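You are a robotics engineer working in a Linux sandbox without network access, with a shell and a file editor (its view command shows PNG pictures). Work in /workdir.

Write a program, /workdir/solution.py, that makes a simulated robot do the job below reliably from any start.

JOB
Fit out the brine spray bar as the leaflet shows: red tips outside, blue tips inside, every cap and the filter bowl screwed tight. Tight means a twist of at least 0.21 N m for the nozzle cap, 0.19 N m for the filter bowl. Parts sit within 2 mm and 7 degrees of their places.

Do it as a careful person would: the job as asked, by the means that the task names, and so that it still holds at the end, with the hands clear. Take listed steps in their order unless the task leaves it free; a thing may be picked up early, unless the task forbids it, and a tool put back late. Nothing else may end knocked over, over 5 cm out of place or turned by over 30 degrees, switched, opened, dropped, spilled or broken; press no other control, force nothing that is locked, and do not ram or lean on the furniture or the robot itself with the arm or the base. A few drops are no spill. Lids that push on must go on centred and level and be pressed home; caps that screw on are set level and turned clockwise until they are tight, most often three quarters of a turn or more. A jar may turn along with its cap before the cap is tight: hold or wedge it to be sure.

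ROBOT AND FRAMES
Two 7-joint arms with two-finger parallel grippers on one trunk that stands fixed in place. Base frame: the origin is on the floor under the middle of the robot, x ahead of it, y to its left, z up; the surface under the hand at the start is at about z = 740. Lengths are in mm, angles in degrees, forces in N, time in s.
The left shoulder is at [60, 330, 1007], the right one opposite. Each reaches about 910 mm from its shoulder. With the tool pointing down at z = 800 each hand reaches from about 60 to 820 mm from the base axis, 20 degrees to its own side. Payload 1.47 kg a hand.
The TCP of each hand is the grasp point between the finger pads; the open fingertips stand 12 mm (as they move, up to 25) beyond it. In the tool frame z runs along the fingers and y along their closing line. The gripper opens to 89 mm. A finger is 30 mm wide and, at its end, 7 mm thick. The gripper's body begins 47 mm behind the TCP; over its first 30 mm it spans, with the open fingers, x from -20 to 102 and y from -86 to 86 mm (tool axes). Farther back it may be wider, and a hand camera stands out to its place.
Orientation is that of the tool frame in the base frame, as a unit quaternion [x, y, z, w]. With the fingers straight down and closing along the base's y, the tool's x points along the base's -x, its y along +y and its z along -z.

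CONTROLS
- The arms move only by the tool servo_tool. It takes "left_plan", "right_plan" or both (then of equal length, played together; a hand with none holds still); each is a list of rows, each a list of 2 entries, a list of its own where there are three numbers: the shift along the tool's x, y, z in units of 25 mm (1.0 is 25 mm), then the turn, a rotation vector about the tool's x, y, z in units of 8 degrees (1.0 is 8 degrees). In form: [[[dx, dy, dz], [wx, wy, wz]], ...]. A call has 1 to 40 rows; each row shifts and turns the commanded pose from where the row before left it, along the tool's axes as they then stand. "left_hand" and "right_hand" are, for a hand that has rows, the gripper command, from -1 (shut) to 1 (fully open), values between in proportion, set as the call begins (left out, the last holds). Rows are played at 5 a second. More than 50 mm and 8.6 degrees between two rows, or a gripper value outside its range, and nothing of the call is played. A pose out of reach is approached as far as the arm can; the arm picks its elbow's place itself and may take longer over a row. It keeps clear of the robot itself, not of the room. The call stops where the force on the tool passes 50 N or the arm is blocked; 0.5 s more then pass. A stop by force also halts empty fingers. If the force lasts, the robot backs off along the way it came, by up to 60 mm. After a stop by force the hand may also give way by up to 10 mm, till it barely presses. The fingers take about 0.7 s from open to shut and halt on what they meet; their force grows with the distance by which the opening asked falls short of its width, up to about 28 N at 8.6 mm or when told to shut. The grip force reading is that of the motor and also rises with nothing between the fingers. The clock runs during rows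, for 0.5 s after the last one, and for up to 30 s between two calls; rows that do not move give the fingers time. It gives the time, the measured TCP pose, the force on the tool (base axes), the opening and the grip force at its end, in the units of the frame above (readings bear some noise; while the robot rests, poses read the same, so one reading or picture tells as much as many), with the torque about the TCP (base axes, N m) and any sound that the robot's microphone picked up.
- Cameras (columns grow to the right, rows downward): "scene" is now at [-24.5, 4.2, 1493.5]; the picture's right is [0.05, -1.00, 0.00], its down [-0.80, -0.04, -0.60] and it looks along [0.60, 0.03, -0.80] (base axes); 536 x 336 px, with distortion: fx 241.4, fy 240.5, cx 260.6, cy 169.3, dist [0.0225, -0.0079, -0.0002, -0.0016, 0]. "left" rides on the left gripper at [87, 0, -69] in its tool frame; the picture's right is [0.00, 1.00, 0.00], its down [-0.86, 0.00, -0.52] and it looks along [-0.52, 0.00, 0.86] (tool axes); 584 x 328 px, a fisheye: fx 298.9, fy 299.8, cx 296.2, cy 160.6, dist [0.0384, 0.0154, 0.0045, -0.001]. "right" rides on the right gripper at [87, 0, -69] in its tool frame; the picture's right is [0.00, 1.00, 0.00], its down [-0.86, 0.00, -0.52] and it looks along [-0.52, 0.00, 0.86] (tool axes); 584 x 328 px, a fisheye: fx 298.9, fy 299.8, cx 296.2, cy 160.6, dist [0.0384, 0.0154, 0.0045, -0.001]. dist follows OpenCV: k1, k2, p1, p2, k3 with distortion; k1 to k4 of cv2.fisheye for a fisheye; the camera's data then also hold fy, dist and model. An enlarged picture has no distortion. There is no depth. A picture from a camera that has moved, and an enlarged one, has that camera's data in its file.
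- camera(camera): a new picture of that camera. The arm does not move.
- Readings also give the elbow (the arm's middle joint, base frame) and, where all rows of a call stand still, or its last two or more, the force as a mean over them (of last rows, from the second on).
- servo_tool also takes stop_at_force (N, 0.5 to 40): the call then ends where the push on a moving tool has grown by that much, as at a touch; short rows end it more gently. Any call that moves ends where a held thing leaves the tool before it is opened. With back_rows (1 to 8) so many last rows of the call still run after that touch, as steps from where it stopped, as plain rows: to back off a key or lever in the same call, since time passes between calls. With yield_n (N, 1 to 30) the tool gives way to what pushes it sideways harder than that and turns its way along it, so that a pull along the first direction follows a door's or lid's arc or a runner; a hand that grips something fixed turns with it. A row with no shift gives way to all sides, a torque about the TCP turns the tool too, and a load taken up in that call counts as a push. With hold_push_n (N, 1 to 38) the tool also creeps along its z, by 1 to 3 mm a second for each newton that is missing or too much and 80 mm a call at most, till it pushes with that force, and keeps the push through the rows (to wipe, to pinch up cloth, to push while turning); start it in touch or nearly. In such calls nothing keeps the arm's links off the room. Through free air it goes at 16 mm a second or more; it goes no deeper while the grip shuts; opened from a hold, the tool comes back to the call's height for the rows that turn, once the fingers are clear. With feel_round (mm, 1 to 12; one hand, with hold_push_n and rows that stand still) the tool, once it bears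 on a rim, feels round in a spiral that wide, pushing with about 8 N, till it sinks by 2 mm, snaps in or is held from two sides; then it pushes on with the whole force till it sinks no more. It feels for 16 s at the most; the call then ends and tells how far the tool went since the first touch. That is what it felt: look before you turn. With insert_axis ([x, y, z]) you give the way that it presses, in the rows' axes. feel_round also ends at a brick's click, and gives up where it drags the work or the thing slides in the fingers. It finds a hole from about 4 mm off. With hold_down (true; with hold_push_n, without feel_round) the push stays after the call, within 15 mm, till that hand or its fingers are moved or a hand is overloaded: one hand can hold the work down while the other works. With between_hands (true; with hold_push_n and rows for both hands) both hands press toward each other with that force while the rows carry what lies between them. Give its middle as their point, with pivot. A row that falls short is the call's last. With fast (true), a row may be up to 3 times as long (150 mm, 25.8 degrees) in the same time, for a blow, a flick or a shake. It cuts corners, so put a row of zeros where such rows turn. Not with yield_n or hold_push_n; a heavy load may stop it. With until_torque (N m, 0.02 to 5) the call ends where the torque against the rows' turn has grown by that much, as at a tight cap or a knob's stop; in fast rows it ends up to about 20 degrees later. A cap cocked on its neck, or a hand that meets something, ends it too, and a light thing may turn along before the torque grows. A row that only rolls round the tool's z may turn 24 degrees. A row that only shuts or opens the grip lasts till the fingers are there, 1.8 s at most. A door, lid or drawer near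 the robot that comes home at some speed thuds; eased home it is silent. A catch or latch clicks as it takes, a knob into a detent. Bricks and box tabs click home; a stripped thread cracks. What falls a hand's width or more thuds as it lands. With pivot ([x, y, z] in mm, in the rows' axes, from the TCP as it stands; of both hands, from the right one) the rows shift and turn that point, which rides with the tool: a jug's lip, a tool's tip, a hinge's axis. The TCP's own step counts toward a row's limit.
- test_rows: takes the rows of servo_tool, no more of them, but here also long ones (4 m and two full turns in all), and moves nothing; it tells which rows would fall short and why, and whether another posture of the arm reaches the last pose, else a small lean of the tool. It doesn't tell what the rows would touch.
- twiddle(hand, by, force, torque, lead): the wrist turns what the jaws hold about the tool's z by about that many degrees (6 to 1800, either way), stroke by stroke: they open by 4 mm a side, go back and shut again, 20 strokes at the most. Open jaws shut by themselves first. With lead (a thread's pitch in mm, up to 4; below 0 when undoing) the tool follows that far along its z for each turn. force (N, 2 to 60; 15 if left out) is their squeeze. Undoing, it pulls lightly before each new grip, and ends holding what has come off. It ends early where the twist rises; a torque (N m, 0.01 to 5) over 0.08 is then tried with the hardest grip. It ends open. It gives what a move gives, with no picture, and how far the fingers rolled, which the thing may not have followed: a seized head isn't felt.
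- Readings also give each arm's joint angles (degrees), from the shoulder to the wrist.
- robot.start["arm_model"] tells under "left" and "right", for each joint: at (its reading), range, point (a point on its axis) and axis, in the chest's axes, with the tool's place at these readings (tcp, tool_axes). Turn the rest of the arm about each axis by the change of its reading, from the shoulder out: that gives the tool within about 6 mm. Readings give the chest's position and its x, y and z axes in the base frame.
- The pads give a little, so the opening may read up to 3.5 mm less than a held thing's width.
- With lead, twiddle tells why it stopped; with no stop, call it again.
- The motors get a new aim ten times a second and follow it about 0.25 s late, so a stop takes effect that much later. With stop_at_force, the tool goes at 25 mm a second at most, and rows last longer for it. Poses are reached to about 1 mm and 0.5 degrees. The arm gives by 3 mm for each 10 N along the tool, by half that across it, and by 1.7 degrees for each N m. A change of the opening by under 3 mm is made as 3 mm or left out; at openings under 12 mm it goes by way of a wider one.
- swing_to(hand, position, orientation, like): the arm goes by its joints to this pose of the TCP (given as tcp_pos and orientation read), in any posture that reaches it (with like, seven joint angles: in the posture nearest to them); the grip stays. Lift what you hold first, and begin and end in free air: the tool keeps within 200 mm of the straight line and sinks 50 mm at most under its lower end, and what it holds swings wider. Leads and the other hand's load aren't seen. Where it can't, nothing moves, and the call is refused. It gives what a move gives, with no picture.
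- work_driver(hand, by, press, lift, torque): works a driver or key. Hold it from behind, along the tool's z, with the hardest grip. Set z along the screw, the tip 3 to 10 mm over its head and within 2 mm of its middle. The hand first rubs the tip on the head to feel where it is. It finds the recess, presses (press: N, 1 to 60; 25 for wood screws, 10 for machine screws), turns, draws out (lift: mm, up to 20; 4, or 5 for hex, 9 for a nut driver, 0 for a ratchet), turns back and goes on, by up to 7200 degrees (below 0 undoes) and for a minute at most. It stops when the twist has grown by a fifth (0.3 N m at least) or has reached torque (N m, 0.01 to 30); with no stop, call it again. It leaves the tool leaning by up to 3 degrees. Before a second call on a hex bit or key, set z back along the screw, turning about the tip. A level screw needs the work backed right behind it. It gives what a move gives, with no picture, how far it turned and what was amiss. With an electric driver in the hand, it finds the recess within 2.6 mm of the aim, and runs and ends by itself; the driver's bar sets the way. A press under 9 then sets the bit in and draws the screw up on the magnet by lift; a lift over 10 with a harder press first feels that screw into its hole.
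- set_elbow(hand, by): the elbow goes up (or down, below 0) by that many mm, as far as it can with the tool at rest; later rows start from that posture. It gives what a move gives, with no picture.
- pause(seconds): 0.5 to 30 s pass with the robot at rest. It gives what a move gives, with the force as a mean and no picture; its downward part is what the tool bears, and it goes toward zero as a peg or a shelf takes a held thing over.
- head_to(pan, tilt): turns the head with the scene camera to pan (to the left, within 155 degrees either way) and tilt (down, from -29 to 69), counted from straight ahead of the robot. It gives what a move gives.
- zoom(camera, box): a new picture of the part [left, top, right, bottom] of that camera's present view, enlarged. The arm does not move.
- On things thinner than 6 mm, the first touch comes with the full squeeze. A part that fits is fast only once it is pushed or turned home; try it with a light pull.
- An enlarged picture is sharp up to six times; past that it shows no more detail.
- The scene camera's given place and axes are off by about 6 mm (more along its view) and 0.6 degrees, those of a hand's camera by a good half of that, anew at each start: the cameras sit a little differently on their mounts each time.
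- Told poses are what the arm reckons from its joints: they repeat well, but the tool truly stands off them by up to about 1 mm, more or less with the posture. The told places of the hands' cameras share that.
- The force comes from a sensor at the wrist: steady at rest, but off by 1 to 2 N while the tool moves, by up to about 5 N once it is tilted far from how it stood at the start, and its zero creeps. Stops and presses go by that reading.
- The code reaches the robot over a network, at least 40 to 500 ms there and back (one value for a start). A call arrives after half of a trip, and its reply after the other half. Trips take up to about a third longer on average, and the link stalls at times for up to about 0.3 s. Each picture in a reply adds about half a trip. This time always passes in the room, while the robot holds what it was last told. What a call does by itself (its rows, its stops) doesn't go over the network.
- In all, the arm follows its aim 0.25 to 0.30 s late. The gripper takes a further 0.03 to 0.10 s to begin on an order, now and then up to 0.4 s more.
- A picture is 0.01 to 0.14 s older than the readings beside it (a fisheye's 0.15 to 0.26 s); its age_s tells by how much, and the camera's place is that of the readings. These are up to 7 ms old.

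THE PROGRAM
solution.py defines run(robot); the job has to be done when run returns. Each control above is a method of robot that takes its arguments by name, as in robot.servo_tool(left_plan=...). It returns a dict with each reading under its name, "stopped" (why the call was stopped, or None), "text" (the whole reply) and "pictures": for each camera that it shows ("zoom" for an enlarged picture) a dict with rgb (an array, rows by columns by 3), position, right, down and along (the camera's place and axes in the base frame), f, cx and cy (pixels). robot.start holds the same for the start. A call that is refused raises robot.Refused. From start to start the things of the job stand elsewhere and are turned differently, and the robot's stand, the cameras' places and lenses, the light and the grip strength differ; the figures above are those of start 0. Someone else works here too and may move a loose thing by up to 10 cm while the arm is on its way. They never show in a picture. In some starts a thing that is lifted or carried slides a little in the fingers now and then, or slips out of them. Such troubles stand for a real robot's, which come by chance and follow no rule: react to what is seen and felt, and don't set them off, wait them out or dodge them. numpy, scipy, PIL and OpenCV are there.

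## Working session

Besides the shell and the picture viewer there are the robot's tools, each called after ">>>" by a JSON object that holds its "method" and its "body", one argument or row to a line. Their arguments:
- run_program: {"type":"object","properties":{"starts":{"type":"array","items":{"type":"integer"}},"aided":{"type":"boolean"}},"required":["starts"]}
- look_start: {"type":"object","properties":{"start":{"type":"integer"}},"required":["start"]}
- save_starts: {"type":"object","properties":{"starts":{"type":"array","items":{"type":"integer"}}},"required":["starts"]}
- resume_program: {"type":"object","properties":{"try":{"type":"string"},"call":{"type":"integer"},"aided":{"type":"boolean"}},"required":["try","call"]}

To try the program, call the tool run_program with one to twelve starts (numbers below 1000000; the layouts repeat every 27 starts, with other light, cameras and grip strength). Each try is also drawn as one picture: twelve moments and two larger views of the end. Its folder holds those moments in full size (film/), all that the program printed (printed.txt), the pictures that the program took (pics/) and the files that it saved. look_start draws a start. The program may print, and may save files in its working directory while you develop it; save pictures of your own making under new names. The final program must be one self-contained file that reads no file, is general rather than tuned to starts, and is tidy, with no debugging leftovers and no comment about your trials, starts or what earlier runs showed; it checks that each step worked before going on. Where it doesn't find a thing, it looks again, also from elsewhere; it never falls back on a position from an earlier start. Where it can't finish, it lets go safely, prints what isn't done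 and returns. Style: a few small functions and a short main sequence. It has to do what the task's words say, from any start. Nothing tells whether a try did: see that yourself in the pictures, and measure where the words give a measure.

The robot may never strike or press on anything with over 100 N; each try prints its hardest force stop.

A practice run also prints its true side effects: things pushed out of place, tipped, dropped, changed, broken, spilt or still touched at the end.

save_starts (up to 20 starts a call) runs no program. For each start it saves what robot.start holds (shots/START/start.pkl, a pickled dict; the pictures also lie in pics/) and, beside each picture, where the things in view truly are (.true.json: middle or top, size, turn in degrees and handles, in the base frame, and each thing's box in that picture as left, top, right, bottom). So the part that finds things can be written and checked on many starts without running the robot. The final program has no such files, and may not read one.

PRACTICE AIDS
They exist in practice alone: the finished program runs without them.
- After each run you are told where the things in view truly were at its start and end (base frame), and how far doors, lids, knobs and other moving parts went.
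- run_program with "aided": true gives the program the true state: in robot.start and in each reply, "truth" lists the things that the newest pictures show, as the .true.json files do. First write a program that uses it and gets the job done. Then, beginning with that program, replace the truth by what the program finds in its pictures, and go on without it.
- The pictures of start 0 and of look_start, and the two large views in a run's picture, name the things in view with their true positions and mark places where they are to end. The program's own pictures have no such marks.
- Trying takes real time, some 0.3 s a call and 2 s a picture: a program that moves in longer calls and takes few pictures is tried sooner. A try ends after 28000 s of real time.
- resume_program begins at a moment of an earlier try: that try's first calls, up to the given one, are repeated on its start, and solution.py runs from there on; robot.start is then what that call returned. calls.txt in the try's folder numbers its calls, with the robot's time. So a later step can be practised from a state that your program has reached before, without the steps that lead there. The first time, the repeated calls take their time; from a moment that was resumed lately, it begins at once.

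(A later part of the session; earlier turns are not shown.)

```bash
cd /workdir; cat dev/s2_vision.py
```

```text
# ---------------------------------------------------------------- seeing

# Each colour is a set of bounds (p, q, least, softness) on p * log(R/G) + q * log(B/G), with the table at zero,
# and a mix of R, G and B that rises toward it.
COLOURS = {
    'red': ([(1, 0, 0.5, 0.2), (0, 1, -0.27, 0.08)], (1, -1.3, 0)),
    'blue': ([(-1, 1, 0.6, 0.2), (0, 1, 0.2, 0.1)], (-1.3, 0, 1)),
    'green': ([(-1, 0, 0.25, 0.12), (0, -1, -0.1, 0.08)], (-1, 1, 0)),
    'yellow': ([(-1, -1, 0.18, 0.1), (1, 0, 0.03, 0.06)], (0.5, 0.5, -1)),
    'wood': ([(1, 0, 0.16, 0.04), (0, -1, 0.05, 0.04), (1, 1, -0.2, 0.06)], None),
    'grey': ([(1, 1, 0.1, 0.05), (1, -1, -0.16, 0.05), (-1, 1, -0.2, 0.05)], (1.2, -1.9, 1.2)),
    'table': ([(1, 1, -0.16, 0.05), (-1, -1, -0.1, 0.05), (1, -1, -0.12, 0.05), (-1, 1, -0.13, 0.05)], None),
}


class View:
    """An enlarged picture. The mount holds the camera's shift and turn from its told place, in its own axes."""

    def __init__(self, picture, mount, hidden=()):
        self.rgb = picture['rgb'].astype(np.float32)
        self.f, self.centre = picture['f'], np.array([picture['cx'], picture['cy']])
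        self.told = np.array(picture['position']), np.array([picture[k] for k in ('right', 'down', 'along')]).T
        self.mount, self.hidden = mount, hidden
        logs = np.log(cv2.GaussianBlur(self.rgb, (0, 0), 0.8) + 6)
        a, b, value = logs[..., 0] - logs[..., 1], logs[..., 2] - logs[..., 1], logs.max(2)
        table = (a + b < -0.16) & (a + b > -0.5) & (abs(a - b) < 0.2) & (value > 4.1)
        usual = (-0.11, -0.14, 5.0)
        tint = [np.median(c[table]) for c in (a, b, value)] if table.mean() > 0.05 else usual
        self.a, self.b, self.value = a - tint[0], b - tint[1], value - tint[2]
        self.blind = self.cover(hidden, 3).astype(np.float32)
        self.balanced = self.rgb * np.exp(-np.array([tint[0], 0, tint[1]]) - tint[2]).astype(np.float32)

    def frame(self):
        position, axes = self.told
        return position + axes @ self.mount[:3], axes @ spun(self.mount[3:])

    def project(self, points):
        position, axes = self.frame()
        local = (points - position) @ axes
        return self.centre + self.f * local[..., :2] / np.maximum(local[..., 2:], 5)

    def ground(self, pixel, z):
        position, axes = self.frame()
        ray = axes @ np.append((pixel - self.centre) / self.f, 1)
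        return position + ray * (z - position[2]) / ray[2]

    def scale(self, point):
        """Pixels to a millimetre at a point."""
        position, axes = self.frame()
        return self.f / max((point - position) @ axes[:, 2], 5)

    def fill(self, image, points, value, corner=0):
        pixels = np.clip(self.project(points) - corner, -6e4, 6e4)
        pixels += 0.5 * unit(pixels.mean(0) - pixels + 1e-9)
        cv2.fillConvexPoly(image, cv2.convexHull((pixels * 16).astype(np.int32)), value, shift=4)

    def cover(self, solids, margin=0):
        """The pixels that convex solids take up."""
        image = np.zeros(self.value.shape, np.uint8)
        for points in solids:
            self.fill(image, points, 1)
        return cv2.dilate(image, np.ones((2 * margin + 1,) * 2, np.uint8)) > 0

    def evidence(self, colour):
        """For each pixel, from 1 (has the colour) by 0 (can't tell) to -1."""
        lit = np.clip((self.value + 1.0) / 0.3, 0, 1)
        if colour == 'shade':
            image = np.minimum(self.value, -0.7)
        elif colour == 'dim':
            image = np.clip((-0.35 - self.value) / 0.15, -1, 1)
        elif colour == 'black':
            image = np.clip(np.minimum(-0.5 - self.value, 2 * (self.a + self.b + 0.05)) / 0.15, -1, 1)
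        else:
            bounds = [(p * self.a + q * self.b - least) / soft for p, q, least, soft in COLOURS[colour][0]]
            image = np.clip(np.min(bounds, 0), -1, 1)
            image = image * np.where((image > 0) & (colour not in ('grey', 'table')), self.value > -2, lit)
        return np.where(self.cover(self.hidden), 0, image).astype(np.float32)

    def strength(self, colour):
        """A picture whose steepest rise lies on the edge of things of that colour."""
        return -self.value if colour == 'shade' else self.balanced @ np.array(COLOURS[colour][1], np.float32)


def sample(image, pixels):
    pixels = pixels.astype(np.float32)
    return cv2.remap(image, pixels[..., 0], pixels[..., 1], cv2.INTER_LINEAR) if pixels.size else pixels[..., 0]


def locate(views, marks, middle, span, step, yaws):
    """Finds where marks (x, y, z over the table, colour, weight) suit the pictures best: origin, yaw, score."""
    extent = max(np.hypot(mark[0], mark[1]) for mark in marks)
    inner, outer = int(span / step), int((span + extent) / step) + 2
    steps = np.arange(-outer, outer + 1) * step
    grid = np.stack(np.meshgrid(steps, steps, [0.0], indexing='ij'), -1)[:, :, 0] + raised(middle, TABLE)
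    maps = {}
    for z, colour in {mark[2:4] for mark in marks}:
        layers = np.array([sample(view.evidence(colour), view.project(grid + UP * z)) for view in views])
        maps[z, colour] = cv2.blur(layers.sum(0) / np.maximum((layers != 0).sum(0), 1).astype(np.float32), (3, 3))
    best, size = (None, 0, -np.inf), 2 * inner + 1
    for yaw in yaws:
        offsets = np.rint(np.array([mark[:2] for mark in marks]) @ spun(yaw * UP)[:2, :2].T / step).astype(int)
        total = np.zeros((size, size), np.float32)
        for (i, j), mark in zip(offsets + outer - inner, marks):
            total += mark[4] * maps[mark[2:4]][i:i + size, j:j + size]
        i, j = np.unravel_index(total.argmax(), total.shape)
        if total[i, j] > best[2]:
            best = grid[i + outer - inner, j + outer - inner], yaw, total[i, j]
    return best[0], best[1], best[2] / sum(abs(mark[4]) for mark in marks)


BAR_MARKS = ([(x, y, 60, 'black', 1) for x, y in ((0, 0), (14, 0), (-14, 0), (0, 14), (0, -14))]
             + [(x, y, z, 'black', 1) for x in NOZZLES for y, z in ((0, 76), (-9, 48), (9, 48))]
             + [(x, y, 48, 'green', 1) for x in CLAMPS for y in (-10, 0, 10)]
             + [(x, 0, 44, 'green', -1) for x in (135, 295)] + [(x, 0, 44, 'table', -1) for x in (135, 295)]
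             + [(x, y, 0, 'table', 0.5) for x in (0, 135, 295, 400) for y in (-75, 95)])
BLOCK_MARKS = [(x * (90 + d * end), y * (22 + d * (not end)), 18, 'wood', -np.sign(d))
               for d in (-12, -3, 3, 12) for side in (-1, 1)
               for x, y, end in [(x, side, False) for x in (-0.95, -0.5, 0, 0.5, 0.95)]
               + [(side, y, True) for y in (-0.6, 0, 0.6)]]
LEAFLET_MARKS = ([(x, y, 0, 'table', w) for x in range(-200, 201, 50) for y, w in ((-20, 1), (-5, 1))]
                 + [(x, z / 2, z, 'grey', 1) for x in range(-200, 201, 50) for z in (6, 20)]
                 + [(side * x, z / 2, z, 'grey', w) for side in (-1, 1) for z in (10, 30, 50)
                    for x, w in ((190, 1), (204, 1), (216, -1), (230, -1))])


def place_fixture(views, boxes, marks, middle, span, yaws):
    """A coarse search, then a fine one; None if the thing isn't there."""
    origin, yaw, _ = locate(views, marks, middle, span, 5, yaws)
    origin, yaw, score = locate(views, marks, origin, 20, 1.5, yaw + np.arange(-3, 3.1, 0.5))
    return Fixture(boxes, origin, yaw) if score > 0.55 else None


def paint(view, part, corner=0, shape=None):
    """The part's surfaces as the view would show them."""
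    image = np.zeros(shape or view.value.shape, np.uint8)
    sight = view.frame()[0] - part.at(0)
    eye, kind = sight @ part.axis, part.kind
    for r0, h0, r1, h1, surface in sorted(kind.pieces, key=lambda p: -abs(eye - (p[1] + p[3]) / 2)):
        view.fill(image, np.vstack([part.ring(r0, h0), part.ring(r1, h1)]), surface, corner)
    if eye > kind.length or (kind is CAP and unit(sight) @ part.axis < -0.75):
        view.fill(image, part.ring(kind.disc[0], kind.length), kind.disc[1], corner)
    elif eye < 0 and kind is SCREEN:
        view.fill(image, part.ring(kind.disc[0], 0), kind.disc[1], corner)
    return image


def window(image, corner, shape):
    """A part of a picture, with zeros beyond its edge."""
    return cv2.warpAffine(image, np.float32([[1, 0, -corner[0]], [0, 1, -corner[1]]]), shape[::-1],
                          flags=cv2.INTER_NEAREST)


def slide(view, part, colour, grey, span):
    """Shifts a part on its level to where it explains the evidence best; its score is the area explained."""
    pixels = view.project(part.hull())
    corner = np.floor(pixels.min(0)).astype(int)
    shape = tuple(np.ceil(pixels.max(0) - corner + 1).astype(int)[::-1])
    pad, surfaces = int(span * view.scale(part.middle)), paint(view, part, corner, shape)
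    around = (shape[0] + 2 * pad, shape[1] + 2 * pad)
    total = sum(cv2.matchTemplate(window(image, corner - pad, around), weights.astype(np.float32), cv2.TM_CCORR)
                for image, weights in ((colour, (surfaces == COLOURED) - 0.5 * (surfaces > COLOURED)),
                                       (grey, 0.5 * (surfaces == GREY))))
    _, score, _, place = cv2.minMaxLoc(total)
    middle = view.ground(view.project(part.middle) + place - pad, part.middle[2])
    return replace(part, middle=middle, score=score)


def outline(view, part):
    """Points on the edge of a part's coloured surfaces, with their outward normals in the picture."""
    kind, sight = part.kind, view.frame()[0] - part.middle
    rings = {p[i:i + 2] for p in kind.pieces for i in (0, 2)} | {(kind.disc[0], kind.length)}
    points = [part.ring(r, h) for r, h in rings]
    tangents = [np.cross(part.axis, ring - part.middle) for ring in points]
    toward = sight - part.axis * (sight @ part.axis)
    distance = np.linalg.norm(toward) + 1e-6
    for r0, h0, r1, h1, _ in kind.pieces:
        cosine = (r0 + (r1 - r0) / (h1 - h0) * (sight @ part.axis + kind.length / 2 - h0)) / distance
        for side in (-1, 1) if abs(cosine) < 1 else ():
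            spoke = (cosine * toward + side * np.sqrt(1 - cosine ** 2) * np.cross(part.axis, toward)) / distance
            ends = part.at(h0) + r0 * spoke, part.at(h1) + r1 * spoke
            points.append(np.linspace(*ends, int((h1 - h0) / kind.radius * 6) + 3)[1:-1])
            tangents.append(np.tile(ends[1] - ends[0], (len(points[-1]), 1)))
    points = np.vstack(points)
    pixels = view.project(points)
    normals = unit(view.project(points + 0.1 * unit(np.vstack(tangents))) - pixels + 1e-9) @ [[0, 1], [-1, 0]]
    surfaces = paint(view, part)
    sides = [np.clip(np.rint(pixels + side * 2 * normals).astype(int), 0, np.array(surfaces.shape[::-1]) - 1)
             for side in (-1, 1)]
    back, front = [surfaces[p[:, 1], p[:, 0]] for p in sides]
    keep = ((back == COLOURED) != (front == COLOURED)) & (back != HOLLOW) & (front != HOLLOW)
    return points[keep], (normals * np.where(back == COLOURED, 1, -1)[:, None])[keep]


def find_edges(view, colour, points, normals, span):
    """Looks along the normals for where the colour falls off: points, normals and pixels of the edges found."""
    if len(points) == 0:
        return points, normals, normals
    pixels, reach = view.project(points), max(span * view.scale(points[0]), 3.5)
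    steps = np.arange(-reach - 3, reach + 3, 0.25)
    lines = pixels[:, None] + steps[:, None] * normals[:, None]
    sideways = (normals @ [[0, 1], [-1, 0]])[:, None]

    def falling(image):
        profile = np.mean([sample(image, lines + k * sideways) for k in (-2, -1, 0, 1, 2)], 0)
        return -4 * gaussian_filter1d(profile, 4, axis=1, order=1, mode='nearest')

    fall = falling(view.strength(colour))
    if colour == 'grey':
        fall = (fall + abs(falling(view.value))) * (sample(view.blind, lines) == 0)
    index = (fall * np.exp(-0.5 * (steps / reach) ** 2)).argmax(1)
    found = pixels + steps[index, None] * normals
    inside = ((lines[:, [0, -1]] > 2) & (lines[:, [0, -1]] < np.array(view.blind.shape[::-1]) - 3)).all((1, 2))
    good = inside & (abs(steps[index]) < reach) & (fall[np.arange(len(fall)), index] > 0.012)
    return points[good], normals[good], found[good]


def refine(view, part, give, sway, axes=np.eye(3), spans=(3, 1.5, 0.8, 0.5), lowest=0):
    """Fits a part's outline to the picture. Along the axes it may move by about give and turn by about sway.

    What lies below lowest is hidden. The score is the share of the outline that lies on an edge.
    """
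    state, fitted, share = np.zeros(6), part, 0.0
    prior = np.diag(1 / np.array([*give, *sway], float) ** 2)
    for span in spans:
        wanted, normals = outline(view, fitted)
        shown = (wanted[:, 2] > lowest) & (sample(view.blind, view.project(wanted)[None])[0] == 0)
        points, normals, pixels = find_edges(view, part.kind.colour, wanted[shown], normals[shown], span)
        if len(points) < 8:
            return replace(fitted, score=0.0)
        scale, now = view.scale(fitted.middle), view.project(points)
        errors = ((pixels - now) * normals).sum(1) / scale
        by_shift = np.stack([((view.project(points + 0.1 * a) - now) * normals).sum(1) for a in axes.T], 1) * 10 / scale
        slopes = np.hstack([by_shift, np.radians(np.cross((points - fitted.middle) @ axes, by_shift))])
        noise, change = max(0.15, 0.7 / scale, part.kind.radius / 90), np.zeros(6)
        for tolerance in np.geomspace(max(span, noise), max(span / 5, noise), 6):
            weights = 0.2 / noise ** 2 / (1 + ((errors - slopes @ change) / tolerance) ** 2) ** 2
            change = np.linalg.solve(slopes.T * weights @ slopes + prior, slopes.T @ (weights * errors) - prior @ state)
        state += change
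        share = (abs(errors - slopes @ change) < 2.5 * noise).sum() / shown.sum()
        fitted = replace(part, middle=part.middle + axes @ state[:3], axis=spun(axes @ state[3:]) @ part.axis)
    return replace(fitted, score=share)


def shown(view, part, blind):
    """The share of a part that a view can show."""
    return sample((~blind).astype(np.float32), view.project(part.hull())[None]).mean()


def surroundings(view, part):
    """Masks of a part's coloured surfaces and of a band round the part."""
    surfaces, scale = paint(view, part), view.scale(part.middle)
    distance = cv2.distanceTransform((surfaces == 0).astype(np.uint8), cv2.DIST_L2, 3) - 1 - scale
    return surfaces == COLOURED, (distance > 0) & (distance < (3 + part.kind.radius / 3) * scale)


def likeness(view, part, colour):
    """Up to 1: how well a part's surfaces have its colour, and their surroundings don't."""
    inside, band = surroundings(view, part)
    return (colour[inside] > 0).sum() / (inside.sum() + 1) - (colour[band] > 0).sum() / (band.sum() + 1)


def recognise(view, kinds, pixel, colour, grey):
    """The part, at rest on the table, that explains a patch of colour best. In doubt it stands upright."""
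    guesses = []
    for kind in kinds:
        poses = rest_poses(kind, view.ground(pixel, TABLE + kind.length / 2))
        first = [slide(view, part, colour, grey, kind.length * 0.6) for part in poses]
        best = first[:2] + sorted(first[2:], key=lambda part: -part.score)[:4]
        guesses += [slide(view, part, colour, grey, 4) for part in best]
    if BOWL in kinds:
        fits = [refine(view, part, (6, 6, 0.1), (0.2, 0.2, 15), spans=(8, 4, 2, 1)) for part in guesses]
        return max(fits, key=lambda part: part.score)
    doubt = 0.02 + 0.3 / view.scale(guesses[0].middle) ** 2
    best = max(guesses, key=lambda part: part.score + abs(part.score) * doubt * (part.tilt < 1))
    return refine(view, best, (3, 3, 0.1), (0.2, 0.2, 10))


def beyond(table):
    """The pixels outside the outline of the table's."""
    image, points = np.ones(table.shape, np.uint8), cv2.findNonZero(cv2.erode(table.astype(np.uint8), np.ones((7, 7))))
    return image > 0 if points is None else cv2.fillConvexPoly(image, cv2.convexHull(points), 0) > 0


def detect(view, solids):
    """The parts that lie on the table in a view. Solids are known things that may hide them or mimic them."""
    covered, table, parts = view.cover([*solids, *view.hidden], 1), view.evidence('table') > 0, []
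    known = covered | beyond(table)
    grey = np.maximum(view.evidence('grey'), view.evidence('dim')) * ~known
    for name in dict.fromkeys(kind.colour for kind in KINDS):
        colour, strength = view.evidence(name) * (covered | ~known | (name != 'grey')), view.strength(name)
        fresh = (colour > 0.3) & ~known
        for _ in range(25):
            _, labels, stats, middles = cv2.connectedComponentsWithStats(fresh.astype(np.uint8))
            if len(stats) < 2:
                break
            index = stats[1:, cv2.CC_STAT_AREA].argmax() + 1
            patch, scale = labels == index, view.scale(view.ground(middles[index], TABLE))
            border = (cv2.dilate(patch.astype(np.uint8), np.ones((15, 15))) > 0) & ~patch & ~known
            fits = (600 if name == 'grey' else 25) < patch.sum() / scale ** 2 < 9000
            if fits and 0.4 < scale < 9 and table[border].sum() > 0.25 * border.sum():
                level = 5 * strength / np.percentile(strength[patch], 90) - 1.8
                keen = colour if name == 'grey' else np.clip(np.minimum(colour, level), -1, 1).astype(np.float32)
                keen = np.where(known, np.maximum(keen * (name not in ('green', 'grey')), -0.05), keen)
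                part = recognise(view, [kind for kind in KINDS if kind.colour == name], middles[index], keen, grey)
                band, spot = surroundings(view, part)[1] & ~known, view.cover([part.hull()], int(scale + 1))
                edged = part.kind is not BOWL or part.score * shown(view, part, covered) > 0.6
                part.score = likeness(view, part, colour)
                if edged and part.score > 0.4 and table[band].sum() > 0.6 * band.sum() and (spot & patch).any():
                    parts.append(part)
                    colour[spot], patch = 0, spot
            fresh &= ~patch
    return parts


def find_landmark(view, mark):
    """A bore or a standing part, within 15 mm of where it is thought to be."""
    if mark.kind is BORE:
        steps = np.arange(-120, 121) * 0.2
        grid = np.stack(np.meshgrid(steps, steps, [0.0]), -1)[:, :, 0]
        beyond = np.linalg.norm(grid[74:-74, 74:-74], axis=2) - BORE.radius
        ring = beyond * np.exp(-0.5 * (beyond / 0.3) ** 2)
        ring -= abs(ring) * ring.sum() / abs(ring).sum()
        image = sample(view.evidence('shade'), view.project(mark.middle + grid))
        column, row = cv2.minMaxLoc(cv2.matchTemplate(image, ring.astype(np.float32), cv2.TM_CCORR))[3]
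        mark = replace(mark, middle=mark.middle + grid[row + 46, column + 46])
    else:
        mark = slide(view, mark, view.evidence(mark.kind.colour), view.evidence('grey'), 15)
    return refine(view, mark, (2, 2, 2), (0.1, 0.1, 0.1), spans=(1, 0.6, 0.5))


def adjust(mount, sightings):
    """Sets a camera's mount so that its sightings (view, number, landmark, height) agree. Gives each number's place."""
    if len(sightings) < 4:
        raise Trouble('a hand camera saw too few landmarks')
    edges, starts = [], {number: mark.middle[:2] for _, number, mark, _ in sightings}
    for view, number, mark, z in sightings:
        points, normals, pixels = find_edges(view, mark.kind.colour, *outline(view, mark), 0.5)
        edges.append((view, number, points - mark.middle + UP * z, normals / view.scale(mark.middle), pixels))

    def places(values):
        return dict(zip(starts, values[6:].reshape(-1, 2)))

    def misfit(values):
        mount[:] = values[:6]
        errors = [((view.project(points + raised(places(values)[number], 0)) - pixels) * normals).sum(1)
                  for view, number, points, normals, pixels in edges]
        return np.append(0.2 * np.arcsinh(np.concatenate(errors) / 0.2), mount / np.repeat([3, 0.25], 3))

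    best = least_squares(misfit, np.append(mount, list(starts.values()))).x
    if np.median(abs(misfit(best))) > 0.3:
        raise Trouble('the views of a hand camera do not agree')
    return places(best)
```

```bash
cd /workdir; cat dev/s3_hand.py; cat dev/s4_plan.py
```

```text
# ---------------------------------------------------------------- the hands
# A pose is x, y, z, yaw, roll and lean. Without roll and lean the fingers point down; lean raises the camera.

HIGH = TABLE + 310   # the height at which a hand is over everything on the table
OPEN = 89.0          # between the open fingers
REACH = 646.0        # from the shoulder to the wrist


def tool_axes(pose):
    return Rotation.from_euler('ZXY', pose[3:] + [0, 0, 180], degrees=True).as_matrix()


def shifted(pose, shift):
    return np.append(pose[:3] + shift, pose[3:])


def fingertip(width):
    """How far the fingertips stand beyond the TCP."""
    return np.sqrt(55 ** 2 - (width / 2 - 9) ** 2) - 29.9


def hand_boxes(width):
    """The fingers, the gripper's body, the camera and the wrist, in the tool's axes."""
    tip, inner = fingertip(width), width / 2
    finger = (15, 7.5, 38, 0), (9, 14, 38, 9), (16, 22, 55, 36), (16, 38, 75, 50), (9, 53, 95, 60)
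    return ([(-x, x, side * inner, side * (inner + y), tip - top, tip - bottom)
             for x, y, top, bottom in finger for side in (-1, 1)]
            + [(-21, 21, -50, 50, -75, -47), (-40, 40, -52, 52, -160, -72), (-57, 104, -25, 25, -115, -73),
               (70, 104, -20, 20, -90, -47), (-45, 45, -45, 45, -290, -160)])


@lru_cache(maxsize=None)
def hand_points(width):
    """Points on the hand's surface, dense at the fingers."""
    clouds = []
    for number, box in enumerate(hand_boxes(width)):
        gap = 5 if number < 4 else 10 if box[5] > -50 else 18
        lines = [np.linspace(a, b, int(abs(b - a) / gap) + 2) for a, b in zip(box[::2], box[1::2])]
        grid = np.stack(np.meshgrid(*lines), -1).reshape(-1, 3)
        clouds.append(grid[((grid == box[::2]) | (grid == box[1::2])).any(1)])
    return np.vstack(clouds)


def rows_along(poses):
    frames = [tool_axes(pose) for pose in poses]
    return [[((b - a)[:3] @ frame / 25).tolist(),
             (Rotation.from_matrix(frame.T @ after).as_rotvec(degrees=True) / 8).tolist()]
            for a, b, frame, after in zip(poses, poses[1:], frames, frames[1:])]


class Hand:
    def __init__(self, robot, side):
        start = robot.start
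        self.robot, self.side, self.sign = robot, side, 1 if side == 'left' else -1
        self.shoulder = start['chest position'] + start['arm_model'][side]['point'][0] @ np.array(start['chest axes'])
        self.mount, self.held, self.seats, self.parked = np.zeros(6), None, {}, False
        self.read(start)
        camera, axes = start['pictures'][side], tool_axes(self.pose)
        self.eye = (camera['position'] - self.pose[:3]) @ axes
        self.eye_axes = np.array([camera[name] for name in ('right', 'down', 'along')]) @ axes
        self.f, self.centre = camera['f'], np.array([camera['cx'], camera['cy']])
        self.size = np.array(camera['rgb'].shape[1::-1])

    def read(self, reply, aim=None):
        """Takes in the readings. The commanded pose is kept, since the arm stops a little short of it."""
        position = np.array(reply[self.side + '_tcp_pos'])
        angles = Rotation.from_quat(reply[self.side + '_orientation']).as_euler('ZXY', degrees=True) - [0, 0, 180]
        self.joints = reply[self.side + '_joint angles']
        near = np.array([self.azimuth(position) + 180 + self.sign * self.joints[6], 0, 0])
        self.pose = np.append(position, near + wrapped(angles - near))
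        play = np.repeat([0.8, 0.25], 3) * (not reply.get('stopped'))
        self.aim = self.pose if aim is None else np.clip(aim, self.pose - play, self.pose + play)
        self.width, self.twist = reply[self.side + '_width'], reply[self.side + '_torque'][2]

    def azimuth(self, point):
        return bearing(point[:3] - self.shoulder)

    def yaws(self, point, along):
        """The yaws that the wrist can take over a point, in steps from a direction."""
        return along + np.round(self.azimuth(point) - along, -1) + np.arange(20, 341, 10)

    def stretch(self, pose):
        """How far the wrist is from the shoulder, and how far it is rolled."""
        x, y, z = (pose[:3] - self.shoulder) @ tool_axes(pose) - [0, 0, 247]
        return np.hypot(np.hypot(x, y) - 76, z), abs(np.degrees(np.arctan2(y, x)))

    def strain(self, pose):
        """Zero within easy reach, growing toward the arm's limits and infinite beyond them."""
        stretch, roll = self.stretch(pose)
        if not 130 < stretch < REACH or roll > 161:
            return np.inf
        across = -self.sign * self.azimuth(pose)
        return max(stretch - 605, 230 - stretch, 0) / 15 + max(roll - 130, 0) / 30 + max(across - 40, 0) / 2

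    def within_reach(self, pose):
        """Draws a pose in that would straighten the arm, since the elbow does not come back from there."""
        return shifted(pose, -heading(self.azimuth(pose)) * max(self.stretch(pose)[0] - REACH, 0))

    def route(self, poses, step=45.0, turn=7.5):
        """Poses in even steps through the given ones, on arcs round the shoulder."""
        way = [poses[0]]
        for a, b in zip(poses, poses[1:]):
            angles = self.azimuth(a), self.azimuth(b)
            radii = apart(a[:3], self.shoulder), apart(b[:3], self.shoulder)
            length = np.linalg.norm([np.radians(angles[1] - angles[0]) * max(radii), radii[1] - radii[0], (b - a)[2]])
            count = int(max(length / step, np.linalg.norm((b - a)[3:]) / turn)) + 1
            steps = np.linspace([*angles[:1], *radii[:1], *a[2:]], [*angles[1:], *radii[1:], *b[2:]], count + 1)
            way += [np.append((self.shoulder + heading(s[0]) * s[1])[:2], s[2:]) for s in steps[1:]]
        return way

    def can_follow(self, poses):
        rows = rows_along(self.route([self.aim, *poses], 200, 40))[:40]
        try:
            return 'hand would fall short' not in self.robot.test_rows(**{self.side + '_plan': rows})['text']
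        except self.robot.Refused:
            return False

    def move(self, *poses, step=45.0, turn=7.5, rest=2, **options):
        """Goes through poses. Tells whether it was stopped."""
        way = [self.aim, *map(self.within_reach, self.route([self.aim, *poses], step, turn)[1:])]
        rows = rows_along(way + [way[-1]] * rest)
        for first in range(0, len(rows), 40):
            reply = self.robot.servo_tool(**{self.side + '_plan': rows[first:first + 40]}, **options)
            if reply['stopped']:
                break
        self.read(reply, way[-1])
        self.parked = False
        if self.held and self.width < self.held.kind.thinnest - 4:
            name, self.held = self.held.kind.name, None
            raise Trouble(f'the {name} slipped out of the fingers')
        return bool(reply['stopped'])

    def go(self, *poses):
        """Goes through free air."""
        if self.move(*poses) or np.linalg.norm(self.pose - self.within_reach(poses[-1])) > 10:
            if self.joints[5] < 0:
                self.unfold()
            raise Trouble(f'the {self.side} hand did not get to where it was sent')

    def unfold(self):
        """Takes an arm whose wrist is bent over backward to the posture in which it began."""
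        names = 'tcp_pos', 'orientation', 'joint angles'
        position, orientation, like = (self.robot.start[f'{self.side}_{name}'] for name in names)
        self.move(shifted(self.aim, 60 * UP))
        self.read(self.robot.swing_to(hand=self.side, position=position, orientation=orientation, like=like))

    def feel(self, pose, step=5.0, force=4):
        """Goes gently toward a pose. Tells whether it touched something."""
        return self.move(pose, step=step, rest=0, stop_at_force=force)

    def settle(self, pose):
        """Comes down on a pose exactly. The joints move in notches, so the readings on the way are averaged."""
        for count in range(1, 5):
            if self.feel(shifted(pose, (4 - count) * UP)):
                return True
            self.aim = self.aim + (self.pose - self.aim) / count

    def raise_elbow(self):
        """Undoes the twist that the forearm gathers as the elbow sinks."""
        if abs(self.joints[4]) > 30:
            self.read(self.robot.set_elbow(hand=self.side, by=200), self.aim)

    def grip(self, width):
        self.move(**{self.side + '_hand': 2 * min(width / OPEN, 1) - 1})

    def carried(self, pose):
        """The held part as it stands with the hand at a pose."""
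        return self.held.moved(tool_axes(pose), pose[:3])

    def hold(self, part):
        axes = tool_axes(self.pose)
        self.held = part.moved(axes.T, -self.pose[:3] @ axes)

    def look(self, point=None, radius=None):
        """An enlarged picture of a radius round a point, or else a wide one."""
        axes, middle, half = tool_axes(self.pose), self.centre, 210
        if point is not None:
            x, y, z = self.eye_axes @ ((point - self.pose[:3]) @ axes - self.eye)
            middle = middle + self.f * np.arctan2(np.hypot(x, y), z) * unit(np.array([x, y]) + 1e-9)
            half = np.clip(self.f * np.arctan(radius / np.linalg.norm([x, y, z])), 50, 160)
            middle = np.clip(middle, half, self.size - half)
        box = np.clip([middle - half, middle + half], 0, self.size).astype(int).ravel().tolist()
        picture = self.robot.zoom(camera=self.side, box=box)['pictures']['zoom']
        place = self.pose[:3] + self.eye_axes @ self.eye @ [picture[name] for name in ('right', 'down', 'along')]
        fingers = corners(hand_boxes(self.width)[:11]) @ axes.T + self.pose[:3]
        return View(dict(picture, position=place), self.mount, fingers)


# ---------------------------------------------------------------- what is where

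def columns_of(things):
    return np.array([column for thing in things for column in thing.columns()]).reshape(-1, 7)


def gaps(columns, points):
    """The distance of each point from each column."""
    x, y, yaw, length, width, radius, top = columns.T
    dx, dy, (cos, sin, _) = points[:, :1] - x, points[:, 1:2] - y, heading(yaw).T
    level = np.hypot(np.maximum(abs(dx * cos + dy * sin) - length, 0), np.maximum(abs(dy * cos - dx * sin) - width, 0))
    return np.hypot(np.maximum(level - radius, 0), np.maximum(points[:, 2:] - top, 0))


def clearance(columns, points, enough=12.0):
    """The least distance of points from columns, as far as it is below enough."""
    nearby = columns[gaps(columns, raised(points.mean(0), TABLE)[None])[0] < apart(points, points.mean(0)).max() + enough]
    points = points[points[:, 2] < nearby[:, 6].max(initial=0) + enough]
    return gaps(nearby, points).min(initial=enough)


class Bench:
    """The hands, and what is known of the things on the table."""

    def __init__(self, robot):
        self.robot, self.ahead = robot, robot.start['head pan, tilt'][0]
        self.hands = [Hand(robot, 'left'), Hand(robot, 'right')]
        self.bar = self.block = self.leaflet = None
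        self.loose, self.fitted, self.views, self.misses, self.surveys = [], [], [], [], 0

    def fixtures(self):
        return [thing for thing in (self.bar, self.block, self.leaflet) if thing]

    def columns(self, without=None):
        return columns_of(thing for thing in self.fixtures() + self.fitted + self.loose if thing is not without)

    def solids(self):
        held = [hand.carried(hand.pose) for hand in self.hands if hand.held]
        return ([box for thing in self.fixtures() for box in thing.world(corners(thing.boxes))]
                + [part.hull() for part in self.fitted + held])

    def seat(self, hand, place):
        """The point on the table under a place on the bar, as this hand reckons it."""
        nearest = min(hand.seats, key=lambda x: abs(x - place), default=None)
        if nearest is None:
            return self.bar.world([place, 0, 0])
        return hand.seats[nearest] + heading(self.bar.yaw) * (place - nearest)

    def bad_luck(self, pose):
        """A cost for coming near a pose in which the fingers have missed a part."""
        return 15 * sum(np.linalg.norm(pose - miss) < 25 for miss in self.misses)

    def notice(self, view):
        """Brings the list of loose parts up to date with a view."""
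        solids = self.solids()
        blind, table = view.cover([*solids, *view.hidden]), view.evidence('table')
        self.loose = [part for part in self.loose if not (
            shown(view, part, blind) > 0.6 and table[(paint(view, part) > 0) & ~blind].mean() > 0.3)]
        for part in detect(view, solids):
            same = [old for old in self.loose if gaps(columns_of([old]), raised(part.middle, TABLE)[None]).min() < 4]
            near = any(apart(part.middle, hand.shoulder) < 850 for hand in self.hands)
            if near and shown(view, part, blind) > (0.8 if same else 0.3):
                self.loose = [old for old in self.loose if old not in same] + [part]

    def way(self, hand, start, end):
        """Up, across and down: the lowest way between two poses that is clear of things and within reach."""
        points, columns = hand_points(round(hand.width)), self.columns()
        points = np.vstack([points, hand.held.hull()]) if hand.held else points

        def above(pose, height):
            now = pose[2] + (points @ tool_axes(pose)[2]).min() - TABLE
            return shifted(pose, UP * max(height - now, (115 - now) * (now > 46), 0))

        def across(height, detour):
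            # The wrist may flip over if the hand goes far with a steep lean.
            far = np.linalg.norm((end - start)[[0, 1, 3]]) > 30
            level = [above(np.append(pose[:5], 10) if far and pose[5] > 40 else pose, height) for pose in (start, end)]
            inward = [shifted(pose, -detour * heading(self.leaflet.yaw + 90)) for pose in level if detour]
            return [above(start, height), level[0], *inward, level[1], above(end, height)]

        def faults(poses, margin=0):
            route, wider = hand.route(poses, 20, 10)[1:-1], columns + [0, 0, 0, 0, 0, margin, 0]
            return (any(clearance(wider, points @ tool_axes(pose).T + pose[:3]) < 10 for pose in route),
                    any(hand.strain(pose) == np.inf for pose in route))

        if hand.held and self.leaflet and not any(faults(across(40, 0), 15)):
            return across(40, 0)
        ways = [across(*choice) for choice in product((115, 150), (0, 80, 160)) if self.leaflet] + [across(285, 0)]
        return next((way for way in ways if not any(faults(way))), None) or min(ways[::-1], key=faults)

    def make_way(self, hand):
        for other in self.hands:
            if other is not hand and not other.parked:
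                self.park(other)

    def travel(self, hand, pose):
        """Takes a hand to high over a pose, with the other one out of its way."""
        self.make_way(hand)
        first, *others = self.way(hand, hand.aim, pose)
        if first[2] > hand.aim[2] + 1:
            hand.go(first)
        hand.go(*others)
        hand.raise_elbow()

    def park(self, hand):
        azimuth = self.ahead + 55 * hand.sign
        place = raised(hand.shoulder + 330 * heading(azimuth), HIGH)
        yaw = azimuth + np.clip(hand.aim[3] - hand.azimuth(hand.aim), 60, 300)
        first, *others = self.way(hand, hand.aim, np.append(place, [yaw, 0, 0]))
        hand.move(first)
        hand.go(*others)
        hand.parked = True

    def free_spots(self):
        """Points on the table with room all round, the roomiest first."""
        spots = self.bar.world([(x, y, 0) for x in range(-200, 521, 20) for y in range(-240, 101, 20)])
        around = spots[:, None] + 55 * heading(np.arange(0, 360, 45))
        table = np.max([sample(view.evidence('table'), view.project(around)) for view in self.views], 0)
        columns = self.columns()
        room = (gaps(columns, spots) - 0.3 * (columns[:, 6] - TABLE).clip(0, 100)).min(1) * (table.min(1) > 0)
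        return [(spots[i], room[i]) for i in np.argsort(-room) if room[i] > 22]


# ---------------------------------------------------------------- choosing a grasp

@dataclass
class Grasp:
    hand: Hand
    part: Part
    pose: np.ndarray
    widths: tuple   # open and shut
    held: Part      # the part in the tool's axes
    blind: bool = False


@dataclass(eq=False)
class Goal:
    """Where a hand takes a part: to a place on the bar, or else to a spot on the table, at a tilt."""
    spot: np.ndarray
    place: int = None
    tilt: float = 0.0


def cheapest_first(options, judge, limit=np.inf):
    """Options are pairs of a cost and a choice; judge gives a further cost and a result. Yields by the sum."""
    heap, options = [], sorted((option for option in options if option[0] < limit), key=lambda option: option[0])
    for number, (cost, choice) in enumerate(options + [(np.inf, None)]):
        while heap and heap[0][0] <= cost:
            total, _, result = heapq.heappop(heap)
            yield total, result
        if cost < np.inf:
            further, result = judge(choice)
            if cost + further < limit:
                heapq.heappush(heap, (cost + further, number, result))


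def crowding(columns, pose, widths):
    """Zero for a hand with room, growing as it nears things, and infinite where it would touch them or the table."""
    points = np.vstack([hand_points(width) for width in widths]) @ tool_axes(pose).T + pose[:3]
    if points[:, 2].min() < TABLE + 0.9:
        return np.inf
    room = clearance(columns, points)
    return 14 / room - 14 / 12 if room > 0.4 else np.inf


def grasp_at(hand, part, yaw, slant, hold, offset, gap):
    """The grasp with a height of the part at an offset from the pads' middle, and a gap on either side."""
    kind, pose = part.kind, np.array([0, 0, 0, yaw, *slant], float)
    axes = tool_axes(pose)
    x, skew, z = abs(part.axis @ axes)
    extent = skew * kind.length + np.hypot(x, z) * 2 * kind.radius
    widths = round(min(extent + 2 * gap, OPEN)), round(kind.thinnest if skew > 0.3 else kind.width(hold[0]))
    pose[:3] = part.at(hold[0]) - axes @ [offset, 0, fingertip(widths[1]) - hold[1]]
    return Grasp(hand, part, pose, widths, part.moved(axes.T, -pose[:3] @ axes))


def grasp_options(hand, part, along):
    """Ways to take a part, as a cost, a yaw, and the other arguments of grasp_at. A slant is a roll and a lean."""
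    kind, yaws = part.kind, hand.yaws(part.middle, along)
    if part.tilt < 30:
        ways = product([0], yaws, product([0], (0, 12, -12, 22, -22, 30, -30)), enumerate(kind.holds))
    elif part.tilt > 150:
        ways = product([0], yaws[::2], product([0], (0, 20, -20, 30, -30, 40, -36, 50)), [(0, (1, max(6, kind.length / 5)))])
    else:
        yaws = yaws[0] + np.sort((bearing(part.axis) + np.arange(0, 360, 22.5) - yaws[0]) % 360)
        square = abs(heading(yaws + 90) @ part.axis) < 0.1
        slants = product((0, 18, -18, 30, -30), (0, 20, -20, 52, 56, 60, 64, -30, -35, -40))
        ways = chain(product([0], yaws[square], slants, enumerate(kind.side_holds)),
                     product([15], yaws[~square], product([0], (0, 15, -15)), [(0, (kind.length / 2, kind.lying[0] / 2 + 1))]))
    for (cost, yaw, slant, (rank, hold)), offset, gap in product(ways, (0, 6, -6, 9, -9, 12, -12, 13.5, -13.5), (6, 2.5)):
        cost += abs(slant[0]) / 4 + abs(slant[1]) / 12 * (part.tilt < 30) + abs(offset / 7) ** 3 + 2 * rank
        yield cost + 1.5 * (gap < 6) + abs(yaw - hand.aim[3]) / 300 + 0.5 * hand.parked, (hand, yaw, (slant, hold, offset, gap))


def goal_options(bench, hand, part, place):
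    """Where a hand may take a part, each with its cost: its place, or a spot from which it is easier to fit."""
    def strain(hand, point):
        return hand.strain(np.array([*point[:2], TABLE + 110, hand.azimuth(point) + 180, 0, 0]))

    seat = bench.seat(hand, place or 0)
    fitter = min(bench.hands, key=lambda hand: strain(hand, seat))
    if place is not None and hand.seats:
        yield 0, Goal(seat, place)
    spots = sorted(((strain(hand, spot) + strain(fitter, spot) + 150 / room + apart(spot, seat) / 400, tuple(spot))
                    for spot, room in bench.free_spots()))
    for rank, (_, spot) in enumerate(spots[:9:4]):
        for tilt in {0, part.kind.rights, 90 * (part.tilt > 30)}:
            yield 8 + tilt / 4.5 + rank, Goal(np.array(spot), None, tilt)


def righting(held):
    """The lean of the hand at which a held part is upright."""
    return np.degrees(np.arctan2(held.axis[0], -held.axis[2]))


def slant_for(held, goal):
    """The roll and lean of the hand that give a held part a goal's tilt; None if there are none."""
    if goal.tilt == 90:
        slopes = {lean: abs(held.moved(spun([0, lean + 180, 0]), 0).tilt - 90) for lean in range(-40, 61, 4)}
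        return min(((0, lean) for lean in slopes if slopes[lean] < held.kind.topples), key=np.linalg.norm, default=None)
    roll, lean = np.degrees(np.arcsin(held.axis[1])), righting(held) - np.clip(righting(held), -goal.tilt, goal.tilt)
    return (roll, lean) if abs(roll) < 12 and abs(lean) < (66 if goal.place is None else 38) else None


def setting(hand, held, widths, goal, columns):
    """The cost of the best pose that has a held part at a goal, and that pose."""
    def judge(pose):
        cost = crowding(columns, pose, widths)
        if lying and cost < np.inf:   # It has to lie so that it can be taken from its top end.
            there = held.moved(tool_axes(pose), pose[:3])
            after = np.array([*there.middle[:2] + 25 * there.axis[:2], TABLE + 32, bearing(there.axis), 0, 62])
            cost += hand.strain(after) + hand.strain(shifted(after, 110 * UP)) + crowding(columns, after, (50,))
        return cost, pose

    slant = slant_for(held, goal)
    if slant is None:
        return np.inf, None
    axes = tool_axes(np.array([0, 0, 0, 0, *slant]))
    part, fingers = held.moved(axes, 0), (hand_points(widths[1]) @ axes[2]).min() - 1.5
    foot, lying = part.hull()[:, 2].min(), goal.tilt == 90
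    base = raised(part.middle, np.clip(fingers, foot - 8 * lying, foot)) if goal.place is None else part.at(-part.kind.seat)
    poses = [np.array([*goal.spot - spun(yaw * UP) @ base, yaw, *slant]) for yaw in hand.yaws(goal.spot, 0)[::2]]
    options = [(hand.strain(shifted(pose, 35 * UP)) + abs(pose[3] - hand.aim[3]) / 300, pose) for pose in poses]
    return next(cheapest_first(options, judge), (np.inf, None))


def choose_grasp(bench, part, place):
    """The best grasp and goal for getting a part to its place, or onto a free spot; None if there is none."""
    columns, settings, refusals = bench.columns(without=part), {}, Counter()

    @lru_cache(maxsize=None)
    def taking(hand, yaw, style):
        grasp = grasp_at(hand, part, yaw, *style)
        cost = hand.strain(shifted(grasp.pose, 110 * UP))
        if cost < np.inf:
            sight = np.linspace(part.middle + UP * 5, grasp.pose[:3] + tool_axes(grasp.pose) @ hand.eye, 20)[2:]
            grasp.blind = clearance(columns, sight) < 2
            cost += crowding(columns, grasp.pose, grasp.widths) + 7 * grasp.blind + bench.bad_luck(grasp.pose)
        return cost, grasp

    def judge(choice):
        (hand, yaw, style), goal = choice
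        key = style, goal, 30 < part.tilt < 150 and round(yaw - bearing(part.axis)) % 360
        if refusals[goal] > 5 or settings.get(key, (0,))[0] == np.inf or taking(hand, yaw, style)[0] == np.inf:
            return np.inf, None
        cost, grasp = taking(hand, yaw, style)
        if key not in settings:
            settings[key] = setting(hand, grasp.held, grasp.widths, goal, columns)
        return cost + settings[key][0], (grasp, goal, settings[key][1])

    options = [(cost + further, (way, goal)) for hand in bench.hands if hand.mount.any()
               for (cost, way), (further, goal)
               in product(grasp_options(hand, part, bench.bar.yaw), goal_options(bench, hand, part, place))]
    for total, (grasp, goal, end) in cheapest_first(options, judge, 65):
        hand = grasp.hand
        if refusals[goal] <= 5:
            bench.make_way(hand)
            if hand.can_follow([*bench.way(hand, hand.aim, grasp.pose), grasp.pose, *bench.way(hand, grasp.pose, end), end]):
                grasp.total = total
                return grasp, goal
            refusals[goal] += 1


def choose_drag(bench, part):
    """Where shut fingers can press on a part, and where they can draw it from there; None if nowhere."""
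    columns, length, middle = bench.columns(without=part), part.kind.length, bench.bar.world([170, -100, 0])

    def hindrance(shift):
        room = gaps(columns, part.middle + np.outer((0.25, 0.5, 0.75, 1), shift)).min(1)
        return (25 / (room + 1)).sum() + apart(part.middle + shift, middle) / 100

    def judge(choice):
        hand, yaw, lean, height, offset, shift = choice
        pose = np.array([0, 0, 0, yaw, 0, lean], float)
        pose[:3] = part.at(height) + UP * part.kind.width(height) / 3 - tool_axes(pose) @ [offset, 0, fingertip(0)]
        cost = hand.strain(shifted(pose, 110 * UP)) + bench.bad_luck(pose)
        for share in (0, 0.3, 0.6, 1):
            cost += crowding(columns, shifted(pose, share * shift), (0,)) / 2 if cost < np.inf else 0
        return cost, (Grasp(hand, part, pose, (0, 0), None), Goal(part.middle + shift))

    shifts = sorted(((hindrance(shift), tuple(shift)) for shift in 45 * heading(np.arange(0, 360, 20))))[:7]
    options = [(cost + abs(lean) / 3 + abs(offset) / 6 + abs(share - 0.5) * 5,
                (hand, yaw, lean, share * length, offset, np.array(shift)))
               for hand in bench.hands if hand.mount.any() for (cost, shift), yaw, lean, share, offset
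               in product(shifts, hand.yaws(part.middle, bench.bar.yaw), (0, 12, -12), (0.1, 0.5, 0.9), (0, 12, -12))]
    for _, (grasp, goal) in cheapest_first(options, judge, 100):
        return grasp, goal
```

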